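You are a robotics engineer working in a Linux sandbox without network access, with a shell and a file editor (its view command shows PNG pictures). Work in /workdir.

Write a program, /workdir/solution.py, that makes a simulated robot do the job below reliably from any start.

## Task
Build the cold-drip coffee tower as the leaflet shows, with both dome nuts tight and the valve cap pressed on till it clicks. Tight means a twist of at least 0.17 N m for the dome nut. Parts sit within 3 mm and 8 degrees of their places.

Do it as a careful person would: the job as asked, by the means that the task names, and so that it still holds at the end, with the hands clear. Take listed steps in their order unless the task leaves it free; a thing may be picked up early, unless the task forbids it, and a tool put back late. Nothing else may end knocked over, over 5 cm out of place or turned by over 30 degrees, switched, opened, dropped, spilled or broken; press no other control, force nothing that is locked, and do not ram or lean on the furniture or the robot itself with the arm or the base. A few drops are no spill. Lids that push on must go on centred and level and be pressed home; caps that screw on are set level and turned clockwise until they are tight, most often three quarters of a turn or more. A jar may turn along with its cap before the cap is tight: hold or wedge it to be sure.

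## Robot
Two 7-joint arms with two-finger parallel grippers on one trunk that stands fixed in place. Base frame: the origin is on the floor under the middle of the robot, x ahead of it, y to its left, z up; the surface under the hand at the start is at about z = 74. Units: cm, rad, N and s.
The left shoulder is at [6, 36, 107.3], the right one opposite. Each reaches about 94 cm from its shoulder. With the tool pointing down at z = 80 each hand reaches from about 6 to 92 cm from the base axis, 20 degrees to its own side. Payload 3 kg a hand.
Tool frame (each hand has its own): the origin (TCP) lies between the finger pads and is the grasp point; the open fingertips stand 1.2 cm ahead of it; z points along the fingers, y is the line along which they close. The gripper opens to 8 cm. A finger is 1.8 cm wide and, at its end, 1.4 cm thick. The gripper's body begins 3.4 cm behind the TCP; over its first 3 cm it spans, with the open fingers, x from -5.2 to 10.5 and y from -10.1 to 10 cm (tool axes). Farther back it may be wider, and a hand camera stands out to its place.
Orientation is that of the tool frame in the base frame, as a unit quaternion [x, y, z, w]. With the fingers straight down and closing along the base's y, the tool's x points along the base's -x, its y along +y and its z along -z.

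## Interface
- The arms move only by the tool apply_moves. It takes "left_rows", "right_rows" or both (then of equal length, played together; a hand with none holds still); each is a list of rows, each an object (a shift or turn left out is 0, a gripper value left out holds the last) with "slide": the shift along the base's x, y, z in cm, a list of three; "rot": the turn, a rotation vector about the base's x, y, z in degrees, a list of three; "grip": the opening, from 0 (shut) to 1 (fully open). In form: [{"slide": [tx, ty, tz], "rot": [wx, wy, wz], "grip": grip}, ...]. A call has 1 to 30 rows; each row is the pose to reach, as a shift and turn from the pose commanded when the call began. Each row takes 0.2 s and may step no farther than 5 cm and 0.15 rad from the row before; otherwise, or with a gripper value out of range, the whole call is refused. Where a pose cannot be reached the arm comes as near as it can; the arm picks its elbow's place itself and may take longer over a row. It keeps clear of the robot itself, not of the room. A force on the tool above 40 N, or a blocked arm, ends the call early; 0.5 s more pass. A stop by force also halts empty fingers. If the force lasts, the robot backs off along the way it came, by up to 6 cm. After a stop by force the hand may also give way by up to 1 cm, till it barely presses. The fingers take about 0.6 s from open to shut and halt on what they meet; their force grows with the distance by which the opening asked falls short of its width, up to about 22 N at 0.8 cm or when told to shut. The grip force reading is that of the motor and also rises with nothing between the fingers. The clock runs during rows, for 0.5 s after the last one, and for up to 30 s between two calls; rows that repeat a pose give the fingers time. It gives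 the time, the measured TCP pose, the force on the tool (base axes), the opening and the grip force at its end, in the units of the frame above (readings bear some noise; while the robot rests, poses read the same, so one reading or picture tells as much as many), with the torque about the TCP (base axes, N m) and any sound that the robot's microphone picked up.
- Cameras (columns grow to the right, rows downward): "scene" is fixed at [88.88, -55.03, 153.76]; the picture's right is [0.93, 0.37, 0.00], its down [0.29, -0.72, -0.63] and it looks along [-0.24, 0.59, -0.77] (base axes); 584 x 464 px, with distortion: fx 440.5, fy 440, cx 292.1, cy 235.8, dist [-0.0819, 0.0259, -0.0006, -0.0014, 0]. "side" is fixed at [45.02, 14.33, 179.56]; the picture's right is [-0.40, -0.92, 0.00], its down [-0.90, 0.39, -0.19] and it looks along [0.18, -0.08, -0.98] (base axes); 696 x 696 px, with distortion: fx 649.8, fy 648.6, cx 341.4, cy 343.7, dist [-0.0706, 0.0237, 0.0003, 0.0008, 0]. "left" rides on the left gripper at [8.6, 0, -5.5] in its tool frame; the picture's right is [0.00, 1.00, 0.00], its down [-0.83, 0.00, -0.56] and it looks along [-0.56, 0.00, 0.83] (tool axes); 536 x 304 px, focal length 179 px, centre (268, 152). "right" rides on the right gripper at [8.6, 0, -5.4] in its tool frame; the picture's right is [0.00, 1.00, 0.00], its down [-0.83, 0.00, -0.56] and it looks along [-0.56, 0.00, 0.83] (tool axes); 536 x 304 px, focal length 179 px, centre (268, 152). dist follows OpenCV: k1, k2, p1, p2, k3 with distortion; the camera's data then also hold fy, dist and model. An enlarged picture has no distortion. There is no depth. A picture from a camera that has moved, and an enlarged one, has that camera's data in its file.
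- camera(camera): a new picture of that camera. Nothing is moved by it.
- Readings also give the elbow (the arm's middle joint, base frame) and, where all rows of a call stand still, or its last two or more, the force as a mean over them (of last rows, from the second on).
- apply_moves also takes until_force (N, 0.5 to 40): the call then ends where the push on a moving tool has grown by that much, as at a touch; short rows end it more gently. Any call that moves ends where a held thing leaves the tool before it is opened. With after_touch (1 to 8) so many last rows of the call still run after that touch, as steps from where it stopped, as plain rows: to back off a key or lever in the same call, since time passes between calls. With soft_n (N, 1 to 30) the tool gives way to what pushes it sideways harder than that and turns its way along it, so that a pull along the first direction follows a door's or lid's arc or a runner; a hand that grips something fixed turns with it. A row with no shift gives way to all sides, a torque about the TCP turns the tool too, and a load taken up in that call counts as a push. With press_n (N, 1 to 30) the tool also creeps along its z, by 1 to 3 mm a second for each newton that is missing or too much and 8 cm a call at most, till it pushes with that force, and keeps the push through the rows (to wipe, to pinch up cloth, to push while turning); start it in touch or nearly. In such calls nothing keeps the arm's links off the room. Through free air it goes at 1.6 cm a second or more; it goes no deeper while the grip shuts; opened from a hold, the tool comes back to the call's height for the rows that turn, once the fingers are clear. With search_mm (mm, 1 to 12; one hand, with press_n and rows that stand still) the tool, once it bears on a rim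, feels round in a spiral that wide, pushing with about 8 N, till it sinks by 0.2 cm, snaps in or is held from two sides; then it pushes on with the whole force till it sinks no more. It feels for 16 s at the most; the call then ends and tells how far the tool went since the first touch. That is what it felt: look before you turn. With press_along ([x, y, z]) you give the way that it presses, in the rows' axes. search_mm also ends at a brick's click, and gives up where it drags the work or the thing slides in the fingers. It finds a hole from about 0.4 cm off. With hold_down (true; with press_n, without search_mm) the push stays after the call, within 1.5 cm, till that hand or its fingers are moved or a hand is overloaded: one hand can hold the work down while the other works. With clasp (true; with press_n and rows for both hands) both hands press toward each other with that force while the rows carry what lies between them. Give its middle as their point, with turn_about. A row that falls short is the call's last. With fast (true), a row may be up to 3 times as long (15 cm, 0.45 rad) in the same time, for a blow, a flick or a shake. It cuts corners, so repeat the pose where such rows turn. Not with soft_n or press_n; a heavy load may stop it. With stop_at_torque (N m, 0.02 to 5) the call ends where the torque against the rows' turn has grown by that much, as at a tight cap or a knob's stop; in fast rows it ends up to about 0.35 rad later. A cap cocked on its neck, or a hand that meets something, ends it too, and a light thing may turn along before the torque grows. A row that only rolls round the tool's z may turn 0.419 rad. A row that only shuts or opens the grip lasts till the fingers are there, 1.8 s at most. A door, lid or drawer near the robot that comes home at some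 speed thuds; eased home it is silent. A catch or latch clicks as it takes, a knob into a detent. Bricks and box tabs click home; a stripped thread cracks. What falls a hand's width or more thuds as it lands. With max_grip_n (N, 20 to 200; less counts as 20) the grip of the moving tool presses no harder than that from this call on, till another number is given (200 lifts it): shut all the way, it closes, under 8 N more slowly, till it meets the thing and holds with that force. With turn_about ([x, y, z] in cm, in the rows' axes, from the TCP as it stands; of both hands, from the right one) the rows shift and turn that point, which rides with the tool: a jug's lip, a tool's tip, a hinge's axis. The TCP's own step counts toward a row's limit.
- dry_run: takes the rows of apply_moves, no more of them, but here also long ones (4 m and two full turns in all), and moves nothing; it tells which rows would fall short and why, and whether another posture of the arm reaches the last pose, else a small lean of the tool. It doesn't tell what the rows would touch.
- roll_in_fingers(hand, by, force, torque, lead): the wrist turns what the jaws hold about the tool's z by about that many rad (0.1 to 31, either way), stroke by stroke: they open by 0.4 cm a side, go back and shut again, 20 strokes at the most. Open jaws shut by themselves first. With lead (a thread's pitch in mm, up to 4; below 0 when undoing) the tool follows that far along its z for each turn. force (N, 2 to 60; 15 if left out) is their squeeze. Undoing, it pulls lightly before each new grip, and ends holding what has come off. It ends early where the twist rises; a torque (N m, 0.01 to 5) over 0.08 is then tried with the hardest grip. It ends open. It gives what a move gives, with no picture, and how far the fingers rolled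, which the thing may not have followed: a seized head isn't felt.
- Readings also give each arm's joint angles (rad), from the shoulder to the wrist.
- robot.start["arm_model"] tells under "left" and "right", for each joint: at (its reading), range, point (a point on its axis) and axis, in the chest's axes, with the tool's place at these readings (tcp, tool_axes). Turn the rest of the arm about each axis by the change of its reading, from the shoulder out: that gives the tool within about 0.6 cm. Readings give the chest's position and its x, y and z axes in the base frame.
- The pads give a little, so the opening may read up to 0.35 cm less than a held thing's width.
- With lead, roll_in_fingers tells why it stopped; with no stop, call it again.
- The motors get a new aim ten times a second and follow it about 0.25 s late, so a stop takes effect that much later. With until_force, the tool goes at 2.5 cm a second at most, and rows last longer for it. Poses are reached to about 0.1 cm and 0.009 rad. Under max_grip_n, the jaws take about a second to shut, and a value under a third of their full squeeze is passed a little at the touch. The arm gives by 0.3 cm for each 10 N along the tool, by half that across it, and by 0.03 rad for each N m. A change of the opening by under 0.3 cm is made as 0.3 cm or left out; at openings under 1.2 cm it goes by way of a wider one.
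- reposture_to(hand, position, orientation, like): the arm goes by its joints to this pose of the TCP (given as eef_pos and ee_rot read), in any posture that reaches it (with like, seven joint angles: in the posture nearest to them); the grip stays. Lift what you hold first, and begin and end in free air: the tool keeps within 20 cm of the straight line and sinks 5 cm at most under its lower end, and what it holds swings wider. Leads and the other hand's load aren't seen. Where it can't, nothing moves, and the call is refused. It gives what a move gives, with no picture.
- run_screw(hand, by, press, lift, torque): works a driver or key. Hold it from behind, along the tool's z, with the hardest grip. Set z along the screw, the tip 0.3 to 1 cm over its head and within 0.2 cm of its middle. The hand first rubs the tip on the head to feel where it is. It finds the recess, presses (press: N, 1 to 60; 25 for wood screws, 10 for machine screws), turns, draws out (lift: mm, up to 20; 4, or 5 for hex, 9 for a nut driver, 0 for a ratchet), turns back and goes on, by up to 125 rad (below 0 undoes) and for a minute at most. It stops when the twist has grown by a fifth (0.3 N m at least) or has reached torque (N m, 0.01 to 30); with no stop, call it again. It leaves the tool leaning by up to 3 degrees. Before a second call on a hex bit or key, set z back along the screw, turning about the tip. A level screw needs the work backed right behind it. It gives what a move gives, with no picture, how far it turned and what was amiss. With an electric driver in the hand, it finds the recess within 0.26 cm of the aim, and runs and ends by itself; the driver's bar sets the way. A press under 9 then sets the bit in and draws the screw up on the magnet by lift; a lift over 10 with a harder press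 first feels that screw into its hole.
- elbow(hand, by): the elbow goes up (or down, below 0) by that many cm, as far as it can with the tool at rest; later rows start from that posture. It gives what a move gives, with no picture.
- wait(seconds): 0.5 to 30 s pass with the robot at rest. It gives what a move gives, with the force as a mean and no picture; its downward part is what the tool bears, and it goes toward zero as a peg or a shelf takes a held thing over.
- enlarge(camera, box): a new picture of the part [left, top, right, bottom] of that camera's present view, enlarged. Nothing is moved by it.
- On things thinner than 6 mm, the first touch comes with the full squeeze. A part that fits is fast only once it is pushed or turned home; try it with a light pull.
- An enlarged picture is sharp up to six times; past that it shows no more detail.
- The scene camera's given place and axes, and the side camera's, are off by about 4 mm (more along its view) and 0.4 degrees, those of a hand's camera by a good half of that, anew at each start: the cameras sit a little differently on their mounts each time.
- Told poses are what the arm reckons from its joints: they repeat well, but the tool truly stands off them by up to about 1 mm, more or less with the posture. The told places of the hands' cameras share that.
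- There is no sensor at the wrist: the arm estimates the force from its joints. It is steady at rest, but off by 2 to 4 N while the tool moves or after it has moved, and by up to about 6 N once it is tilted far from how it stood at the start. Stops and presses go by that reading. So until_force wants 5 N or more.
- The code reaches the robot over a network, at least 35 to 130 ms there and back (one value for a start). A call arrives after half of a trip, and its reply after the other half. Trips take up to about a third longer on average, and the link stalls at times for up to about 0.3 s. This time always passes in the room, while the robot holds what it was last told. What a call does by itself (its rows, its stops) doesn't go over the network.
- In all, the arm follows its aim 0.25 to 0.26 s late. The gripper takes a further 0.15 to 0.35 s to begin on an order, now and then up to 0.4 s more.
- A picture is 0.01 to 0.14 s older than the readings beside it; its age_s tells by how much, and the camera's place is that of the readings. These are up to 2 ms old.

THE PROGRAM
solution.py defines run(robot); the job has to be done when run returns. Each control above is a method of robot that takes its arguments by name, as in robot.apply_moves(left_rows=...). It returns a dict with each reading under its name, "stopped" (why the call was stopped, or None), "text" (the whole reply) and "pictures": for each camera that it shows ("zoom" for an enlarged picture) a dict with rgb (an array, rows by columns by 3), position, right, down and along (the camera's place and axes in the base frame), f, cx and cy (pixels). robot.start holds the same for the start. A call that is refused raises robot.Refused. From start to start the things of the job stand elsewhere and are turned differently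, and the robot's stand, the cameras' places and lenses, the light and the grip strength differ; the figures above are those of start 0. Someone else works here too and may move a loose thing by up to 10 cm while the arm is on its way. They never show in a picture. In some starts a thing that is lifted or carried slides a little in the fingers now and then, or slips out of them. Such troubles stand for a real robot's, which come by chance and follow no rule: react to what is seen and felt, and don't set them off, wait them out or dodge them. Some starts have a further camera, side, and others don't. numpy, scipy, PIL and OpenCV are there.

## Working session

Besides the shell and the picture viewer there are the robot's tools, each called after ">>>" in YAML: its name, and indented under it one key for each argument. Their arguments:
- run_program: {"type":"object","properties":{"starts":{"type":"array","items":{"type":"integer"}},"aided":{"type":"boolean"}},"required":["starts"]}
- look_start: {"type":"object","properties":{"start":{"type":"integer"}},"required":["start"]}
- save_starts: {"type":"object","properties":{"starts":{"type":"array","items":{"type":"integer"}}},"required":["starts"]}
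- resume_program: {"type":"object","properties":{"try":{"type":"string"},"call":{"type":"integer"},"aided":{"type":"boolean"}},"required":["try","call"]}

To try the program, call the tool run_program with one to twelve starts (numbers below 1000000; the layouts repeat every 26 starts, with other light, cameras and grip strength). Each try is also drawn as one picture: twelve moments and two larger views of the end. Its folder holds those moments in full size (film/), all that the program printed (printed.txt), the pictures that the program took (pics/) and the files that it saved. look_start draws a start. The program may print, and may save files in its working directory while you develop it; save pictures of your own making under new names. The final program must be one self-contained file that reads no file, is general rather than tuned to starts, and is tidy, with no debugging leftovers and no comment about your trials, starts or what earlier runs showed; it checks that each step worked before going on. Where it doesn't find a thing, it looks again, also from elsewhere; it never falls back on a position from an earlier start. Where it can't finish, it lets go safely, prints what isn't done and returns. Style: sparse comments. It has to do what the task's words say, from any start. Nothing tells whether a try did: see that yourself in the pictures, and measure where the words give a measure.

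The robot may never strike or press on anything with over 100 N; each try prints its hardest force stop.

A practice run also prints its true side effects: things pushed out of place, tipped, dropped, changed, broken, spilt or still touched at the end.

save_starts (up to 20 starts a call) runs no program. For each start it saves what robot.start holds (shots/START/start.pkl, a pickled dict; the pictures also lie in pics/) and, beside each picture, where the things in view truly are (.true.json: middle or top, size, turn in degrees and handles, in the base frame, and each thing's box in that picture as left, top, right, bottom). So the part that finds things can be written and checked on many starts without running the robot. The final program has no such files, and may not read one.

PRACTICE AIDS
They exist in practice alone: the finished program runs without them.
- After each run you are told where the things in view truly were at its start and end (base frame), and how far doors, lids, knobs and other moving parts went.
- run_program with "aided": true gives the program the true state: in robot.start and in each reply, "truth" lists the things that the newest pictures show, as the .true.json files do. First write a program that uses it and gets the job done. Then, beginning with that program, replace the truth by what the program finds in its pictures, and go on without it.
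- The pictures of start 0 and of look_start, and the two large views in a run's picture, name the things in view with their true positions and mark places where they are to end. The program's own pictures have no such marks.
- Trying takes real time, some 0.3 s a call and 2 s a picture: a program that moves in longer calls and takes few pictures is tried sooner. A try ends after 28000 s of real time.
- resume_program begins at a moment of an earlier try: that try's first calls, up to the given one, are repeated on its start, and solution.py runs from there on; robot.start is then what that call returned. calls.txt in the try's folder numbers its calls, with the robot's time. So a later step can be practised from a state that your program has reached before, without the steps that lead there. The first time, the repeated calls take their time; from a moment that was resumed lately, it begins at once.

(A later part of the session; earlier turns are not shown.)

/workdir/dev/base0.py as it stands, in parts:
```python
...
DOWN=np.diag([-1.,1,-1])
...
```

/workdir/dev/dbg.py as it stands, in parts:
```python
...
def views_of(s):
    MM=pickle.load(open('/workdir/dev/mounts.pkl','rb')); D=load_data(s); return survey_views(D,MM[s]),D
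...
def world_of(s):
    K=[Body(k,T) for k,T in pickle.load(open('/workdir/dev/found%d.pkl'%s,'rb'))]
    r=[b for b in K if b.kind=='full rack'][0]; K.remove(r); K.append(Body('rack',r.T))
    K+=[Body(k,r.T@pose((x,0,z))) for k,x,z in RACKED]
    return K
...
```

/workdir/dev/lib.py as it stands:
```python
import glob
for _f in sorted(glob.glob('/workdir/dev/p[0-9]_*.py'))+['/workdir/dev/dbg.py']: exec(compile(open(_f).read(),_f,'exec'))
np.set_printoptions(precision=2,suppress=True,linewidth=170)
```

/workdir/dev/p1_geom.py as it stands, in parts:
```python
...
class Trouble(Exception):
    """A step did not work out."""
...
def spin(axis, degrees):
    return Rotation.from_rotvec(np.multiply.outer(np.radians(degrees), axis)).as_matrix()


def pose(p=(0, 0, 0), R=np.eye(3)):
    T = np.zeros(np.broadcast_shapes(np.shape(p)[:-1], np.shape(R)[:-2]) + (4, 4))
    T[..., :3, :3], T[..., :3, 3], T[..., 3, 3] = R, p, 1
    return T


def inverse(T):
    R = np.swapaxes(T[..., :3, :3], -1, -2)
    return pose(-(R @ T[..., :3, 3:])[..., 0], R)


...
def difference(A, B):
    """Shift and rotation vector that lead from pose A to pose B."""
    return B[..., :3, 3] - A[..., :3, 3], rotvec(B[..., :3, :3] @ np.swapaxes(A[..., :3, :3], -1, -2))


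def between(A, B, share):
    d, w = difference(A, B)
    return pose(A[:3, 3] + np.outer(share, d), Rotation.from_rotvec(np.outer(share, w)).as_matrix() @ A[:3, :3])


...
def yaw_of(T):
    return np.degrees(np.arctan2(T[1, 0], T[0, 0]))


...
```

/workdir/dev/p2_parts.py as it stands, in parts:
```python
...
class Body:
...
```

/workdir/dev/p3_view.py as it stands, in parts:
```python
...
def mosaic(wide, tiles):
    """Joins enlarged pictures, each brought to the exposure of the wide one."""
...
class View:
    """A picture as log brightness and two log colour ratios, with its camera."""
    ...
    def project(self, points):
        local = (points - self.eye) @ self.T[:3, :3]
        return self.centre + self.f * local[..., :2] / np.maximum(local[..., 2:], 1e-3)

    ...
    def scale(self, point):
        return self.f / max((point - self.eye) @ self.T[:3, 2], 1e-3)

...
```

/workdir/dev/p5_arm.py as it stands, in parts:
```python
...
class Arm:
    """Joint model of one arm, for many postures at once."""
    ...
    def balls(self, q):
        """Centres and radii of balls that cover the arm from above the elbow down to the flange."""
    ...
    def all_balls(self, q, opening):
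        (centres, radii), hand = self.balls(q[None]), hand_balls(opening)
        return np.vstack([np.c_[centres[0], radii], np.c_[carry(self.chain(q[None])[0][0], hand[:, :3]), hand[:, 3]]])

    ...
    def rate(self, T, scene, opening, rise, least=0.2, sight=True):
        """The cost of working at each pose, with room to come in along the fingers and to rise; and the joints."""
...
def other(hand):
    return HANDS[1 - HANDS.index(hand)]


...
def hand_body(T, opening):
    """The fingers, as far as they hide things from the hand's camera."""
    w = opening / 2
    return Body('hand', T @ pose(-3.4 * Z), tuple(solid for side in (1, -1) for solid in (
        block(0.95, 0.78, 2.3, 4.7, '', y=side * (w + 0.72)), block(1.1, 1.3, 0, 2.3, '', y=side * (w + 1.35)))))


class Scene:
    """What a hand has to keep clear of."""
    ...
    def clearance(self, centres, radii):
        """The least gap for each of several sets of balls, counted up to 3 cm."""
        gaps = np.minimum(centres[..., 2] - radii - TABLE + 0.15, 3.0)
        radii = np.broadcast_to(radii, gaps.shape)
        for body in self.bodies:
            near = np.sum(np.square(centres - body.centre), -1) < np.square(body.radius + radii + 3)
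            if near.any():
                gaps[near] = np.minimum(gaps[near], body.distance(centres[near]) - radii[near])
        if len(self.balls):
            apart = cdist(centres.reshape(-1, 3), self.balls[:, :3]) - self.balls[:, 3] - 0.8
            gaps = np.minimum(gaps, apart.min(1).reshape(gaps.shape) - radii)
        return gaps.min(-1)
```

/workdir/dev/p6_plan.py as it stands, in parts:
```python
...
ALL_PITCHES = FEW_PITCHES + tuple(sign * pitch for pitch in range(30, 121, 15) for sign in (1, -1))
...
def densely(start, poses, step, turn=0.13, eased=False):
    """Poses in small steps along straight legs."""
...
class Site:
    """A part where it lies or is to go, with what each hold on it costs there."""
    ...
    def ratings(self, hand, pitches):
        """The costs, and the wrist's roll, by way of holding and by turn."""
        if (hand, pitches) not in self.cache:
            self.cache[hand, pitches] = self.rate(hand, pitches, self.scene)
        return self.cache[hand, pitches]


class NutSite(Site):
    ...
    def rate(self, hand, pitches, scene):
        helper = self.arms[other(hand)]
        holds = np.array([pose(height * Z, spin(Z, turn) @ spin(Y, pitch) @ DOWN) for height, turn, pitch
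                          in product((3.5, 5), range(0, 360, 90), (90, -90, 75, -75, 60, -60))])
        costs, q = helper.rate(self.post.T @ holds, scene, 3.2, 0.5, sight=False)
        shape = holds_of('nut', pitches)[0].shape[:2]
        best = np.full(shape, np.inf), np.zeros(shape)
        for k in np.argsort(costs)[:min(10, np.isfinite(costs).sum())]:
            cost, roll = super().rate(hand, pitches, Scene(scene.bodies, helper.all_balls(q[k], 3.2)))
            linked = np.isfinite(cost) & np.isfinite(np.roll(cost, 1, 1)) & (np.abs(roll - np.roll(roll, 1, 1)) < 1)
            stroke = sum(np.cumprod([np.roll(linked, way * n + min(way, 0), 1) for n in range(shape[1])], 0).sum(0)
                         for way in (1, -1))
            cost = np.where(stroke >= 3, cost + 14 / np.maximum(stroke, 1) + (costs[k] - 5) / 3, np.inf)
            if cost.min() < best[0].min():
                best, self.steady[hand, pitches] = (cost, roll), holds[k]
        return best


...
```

```bash
cd /workdir; cat > dev/p7_rig.py <<'E'


# ---------------------------------------------------------------- the robot

class Rig:
    """The robot's readings, moves and pictures."""

    def __init__(self, robot):
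        self.robot, self.now, self.sounds = robot, dict(robot.start), ''
        self.arms = {hand: Arm(robot.start, hand) for hand in HANDS}
        self.mounts = {hand: np.eye(4) for hand in HANDS}
        self.lenses = {hand: View(self.call('camera', camera=hand)['pictures'][hand]) for hand in HANDS}
        self.cameras = {hand: inverse(self.tool(hand)) @ self.lenses[hand].told for hand in HANDS}

    def call(self, name, **arguments):
        try:
            reply = getattr(self.robot, name)(**arguments)
        except self.robot.Refused as refusal:
            raise Trouble(f'{name} was refused: {refusal}')
        self.now.update(reply)
        self.sounds += str(reply.get('heard', ''))
        return reply

    def tool(self, hand):
        return pose(self.now[hand + '_eef_pos'], Rotation.from_quat(self.now[hand + '_ee_rot']).as_matrix())

    def joints(self, hand):
        return np.array(self.now[hand + '_joint angles'])

    def width(self, hand):
        return self.now[hand + '_gripper_width']

    def play(self, paths, opening=None, **options):
        """Leads each hand along its poses. Tells whether a touch or twist that was asked for ended it."""
        grip = {} if opening is None else {'grip': min(opening / 8, 1.0)}
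        for first in range(0, max(map(len, paths.values())), 30):
            rows = {hand + '_rows': [
                {'slide': shift.tolist(), 'rot': np.degrees(turn).tolist(), **grip}
                for shift, turn in zip(*difference(self.tool(hand), path[first:first + 30]))]
                for hand, path in paths.items()}
            stopped = self.call('apply_moves', **rows, **options)['stopped']
            if stopped and options and 'asked' in stopped:
                return True
            if stopped:
                raise Trouble(stopped)
        return False

    def move(self, hand, T, opening=None, step=4.5):
        self.play({hand: densely(self.tool(hand), [T], step, eased=True)}, opening)
        if np.linalg.norm(difference(self.tool(hand), T)[0]) > 1.5:
            raise Trouble(f'the {hand} hand fell short')

    def move_both(self, goals):
        count = max(len(densely(self.tool(hand), [T], 4.5, eased=True)) for hand, T in goals.items())
        share = np.arange(1, count + 1) / count
        self.play({hand: between(self.tool(hand), T, share ** 2 * (3 - 2 * share)) for hand, T in goals.items()})

    def settle(self, hand, T):
        for _ in range(3):
            shift, turn = difference(self.tool(hand), T)
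            if np.linalg.norm(shift) > 0.05 or np.linalg.norm(turn) > 0.005:
                self.move(hand, T, step=1.5)

    def feel(self, hand, T, force, step=0.3):
        """Goes slowly toward the pose. Tells whether something was met on the way."""
        return self.play({hand: densely(self.tool(hand), [T], step)}, until_force=force)

    def jaws(self, hand, opening):
        self.call('apply_moves', **{hand + '_rows': [{'grip': min(opening / 8, 1.0)}]})
        return self.width(hand)

    def reposture(self, hand):
        arm = self.arms[hand]
        self.call('reposture_to', hand=hand, position=arm.home[:3, 3].tolist(), like=arm.home_joints.tolist(),
                  orientation=Rotation.from_matrix(arm.home[:3, :3]).as_quat().tolist())

    def enlarge(self, hand, box):
        return self.call('enlarge', camera=hand, box=[float(edge) for edge in box])['pictures']['zoom']

    def view(self, hand, picture):
        return View(picture, self.mounts[hand], [hand_body(self.tool(hand), self.width(hand))])

    def look(self, hand, points):
        """An enlarged view that takes in the points, as far as the camera does."""
        lens = self.lenses[hand]
        lens.T = self.tool(hand) @ self.cameras[hand]
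        uv, margin = lens.project(points), 1.2 * min(lens.scale(points.mean(0)), 20)
        box = np.r_[np.clip(uv.min(0) - margin, 0, lens.size - 40), np.clip(uv.max(0) + margin, 40, lens.size)]
        return self.view(hand, self.enlarge(hand, box))

    def panorama(self, hand):
        wide = self.call('camera', camera=hand)['pictures'][hand]
        tiles = [self.enlarge(hand, (u, v, u + 178, v + 101)) for u in (90, 268) for v in (0, 101)]
        return self.view(hand, mosaic(wide, tiles))
E
python3 - <<'E'
import re
p='/workdir/dev/p5_arm.py'; s=open(p).read()
s=s.replace("""        if len(self.balls):
            apart = cdist(centres.reshape(-1, 3), self.balls[:, :3]) - self.balls[:, 3] - 0.8
            gaps = np.minimum(gaps, apart.min(1).reshape(gaps.shape) - radii)
        return gaps.min(-1)""","""        for ball in np.array_split(self.balls, len(self.balls) // 6) if len(self.balls) else ():
            middle = ball[:, :3].mean(0)
            reach = np.max(np.linalg.norm(ball[:, :3] - middle, axis=1) + ball[:, 3]) + 4
            near = np.sum(np.square(centres - middle), -1) < np.square(reach + radii)
            apart = cdist(centres[near], ball[:, :3]) - ball[:, 3] - 0.8
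            gaps[near] = np.minimum(gaps[near], apart.min(1) - radii[near])
        return gaps.min(-1)""")
open(p,'w').write(s)
p='/workdir/dev/p6_plan.py'; s=open(p).read()
s=s.replace("""            self.cache[hand, pitches] = self.rate(hand, pitches, self.scene)""","""            idle = self.arms[other(hand)]
            scene = Scene(self.scene.bodies, idle.all_balls(idle.home_joints, 8.0), self.scene.clutter)
            self.cache[hand, pitches] = self.rate(hand, pitches, scene)""")
s=s.replace("""        costs, q = helper.rate(self.post.T @ holds, scene, 3.2, 0.5, sight=False)""","""        costs, q = helper.rate(self.post.T @ holds, self.scene, 3.2, 0.5, sight=False)""")
open(p,'w').write(s)
E
cat > dev/t7.py <<'E'
exec(open('/workdir/dev/lib.py').read())
for s in map(int,sys.argv[1:]):
    V,D=views_of(s); A={h:Arm(D['start'],h) for h in HANDS}; K=world_of(s); base=K[0]
    fixed=[b for b in K if b.kind not in GRIPS]+[Body(k,base.T@pose((sd*POST_X,0,z))) for k,sd,z in STEPS[:11]]
    sc=Scene(fixed); print(s,base.centre,yaw_of(base.T))
    for side in (1,-1):
        seat=Body('nut',base.T@pose((side*POST_X,0,26.2))); post=Body('upper post',base.T@pose((side*POST_X,0,15)))
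        print(' side',side,seat.centre)
        for h in HANDS:
            c,roll=Site(A,seat,sc,2.5).ratings(h,ALL_PITCHES)
            holds=np.array([pose(height * Z, spin(Z, turn) @ spin(Y, pitch) @ DOWN) for height, turn, pitch in product((3.5, 5), range(0, 360, 90), (90, -90, 75, -75, 60, -60))])
            hc,q=A[h].rate(post.T@holds,sc,3.2,.5,sight=False)
            print('  ',h,'turner counts',np.isfinite(c).sum(1),'helper',[(int(k//24),int(k%24//6*90),(90,-90,75,-75,60,-60)[k%6]) for k in np.flatnonzero(np.isfinite(hc))])
E
python3 dev/t7.py 8 11
```

```text
8 [ 75.18 -10.21  75.96] 168.90612688945913
 side 1 [ 68.5   -8.9  100.91]
   left turner counts [20  8 12  9 12  0  0 11 12 12 12 11  9  9  4  3  0  0  0] helper [(0, 0, 90), (0, 0, 75), (0, 90, -90), (0, 270, 90), (0, 270, 75), (1, 0, 90), (1, 0, 75), (1, 0, 60), (1, 90, -90), (1, 270, 90), (1, 270, 75)]
   right turner counts [20 21 21 18 16  0  0 14 12 12 12 10 10  8  4  2  1  0  0] helper [(0, 0, 90), (0, 0, 75), (0, 90, 90), (0, 90, 75), (0, 270, -90), (1, 0, 90), (1, 0, 75), (1, 0, 60), (1, 90, 90), (1, 90, 75), (1, 270, -90)]
 side -1 [ 81.85 -11.52 100.91]
   left turner counts [0 0 0 0 0 0 0 4 1 1 2 1 1 0 0 0 0 0 0] helper []
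   right turner counts [ 0  6  8  8 10  0  0 10  6  3  6  3  4  2  2  0  0  0  0] helper [(0, 90, 90), (0, 90, 75), (0, 270, -90), (1, 90, 90), (1, 90, 75), (1, 270, -90)]
11 [64.51  6.22 76.12] 45.43525729490691
 side 1 [ 69.28  11.06 101.07]
   left turner counts [21 21 21 17 16  0  0 16 10  7  8  5  6  5  6  1  2  0  0] helper []
   right turner counts [ 0  7 10  7 10  0  0 10  6  4  6  4  4  1  0  0  0  0  0] helper [(0, 90, 75), (1, 90, 75)]
 side -1 [ 59.74   1.37 101.07]
   left turner counts [20 21 20 22 19  0  0 17 10  9 10  9  8  7  1  3  0  0  0] helper [(0, 0, -75), (0, 180, 90), (0, 180, 75), (1, 0, -75), (1, 180, 90), (1, 180, 75), (1, 180, 60)]
   right turner counts [20 21 19 22 19  0  0 16 15 14 13 13 12 11  6  1  1  0  0] helper [(0, 90, 90), (0, 90, -90), (0, 90, 75), (0, 270, 90), (0, 270, 75), (1, 0, -90), (1, 90, 90), (1, 90, -90), (1, 90, 75), (1, 270, 90), (1, 270, 75)]
```

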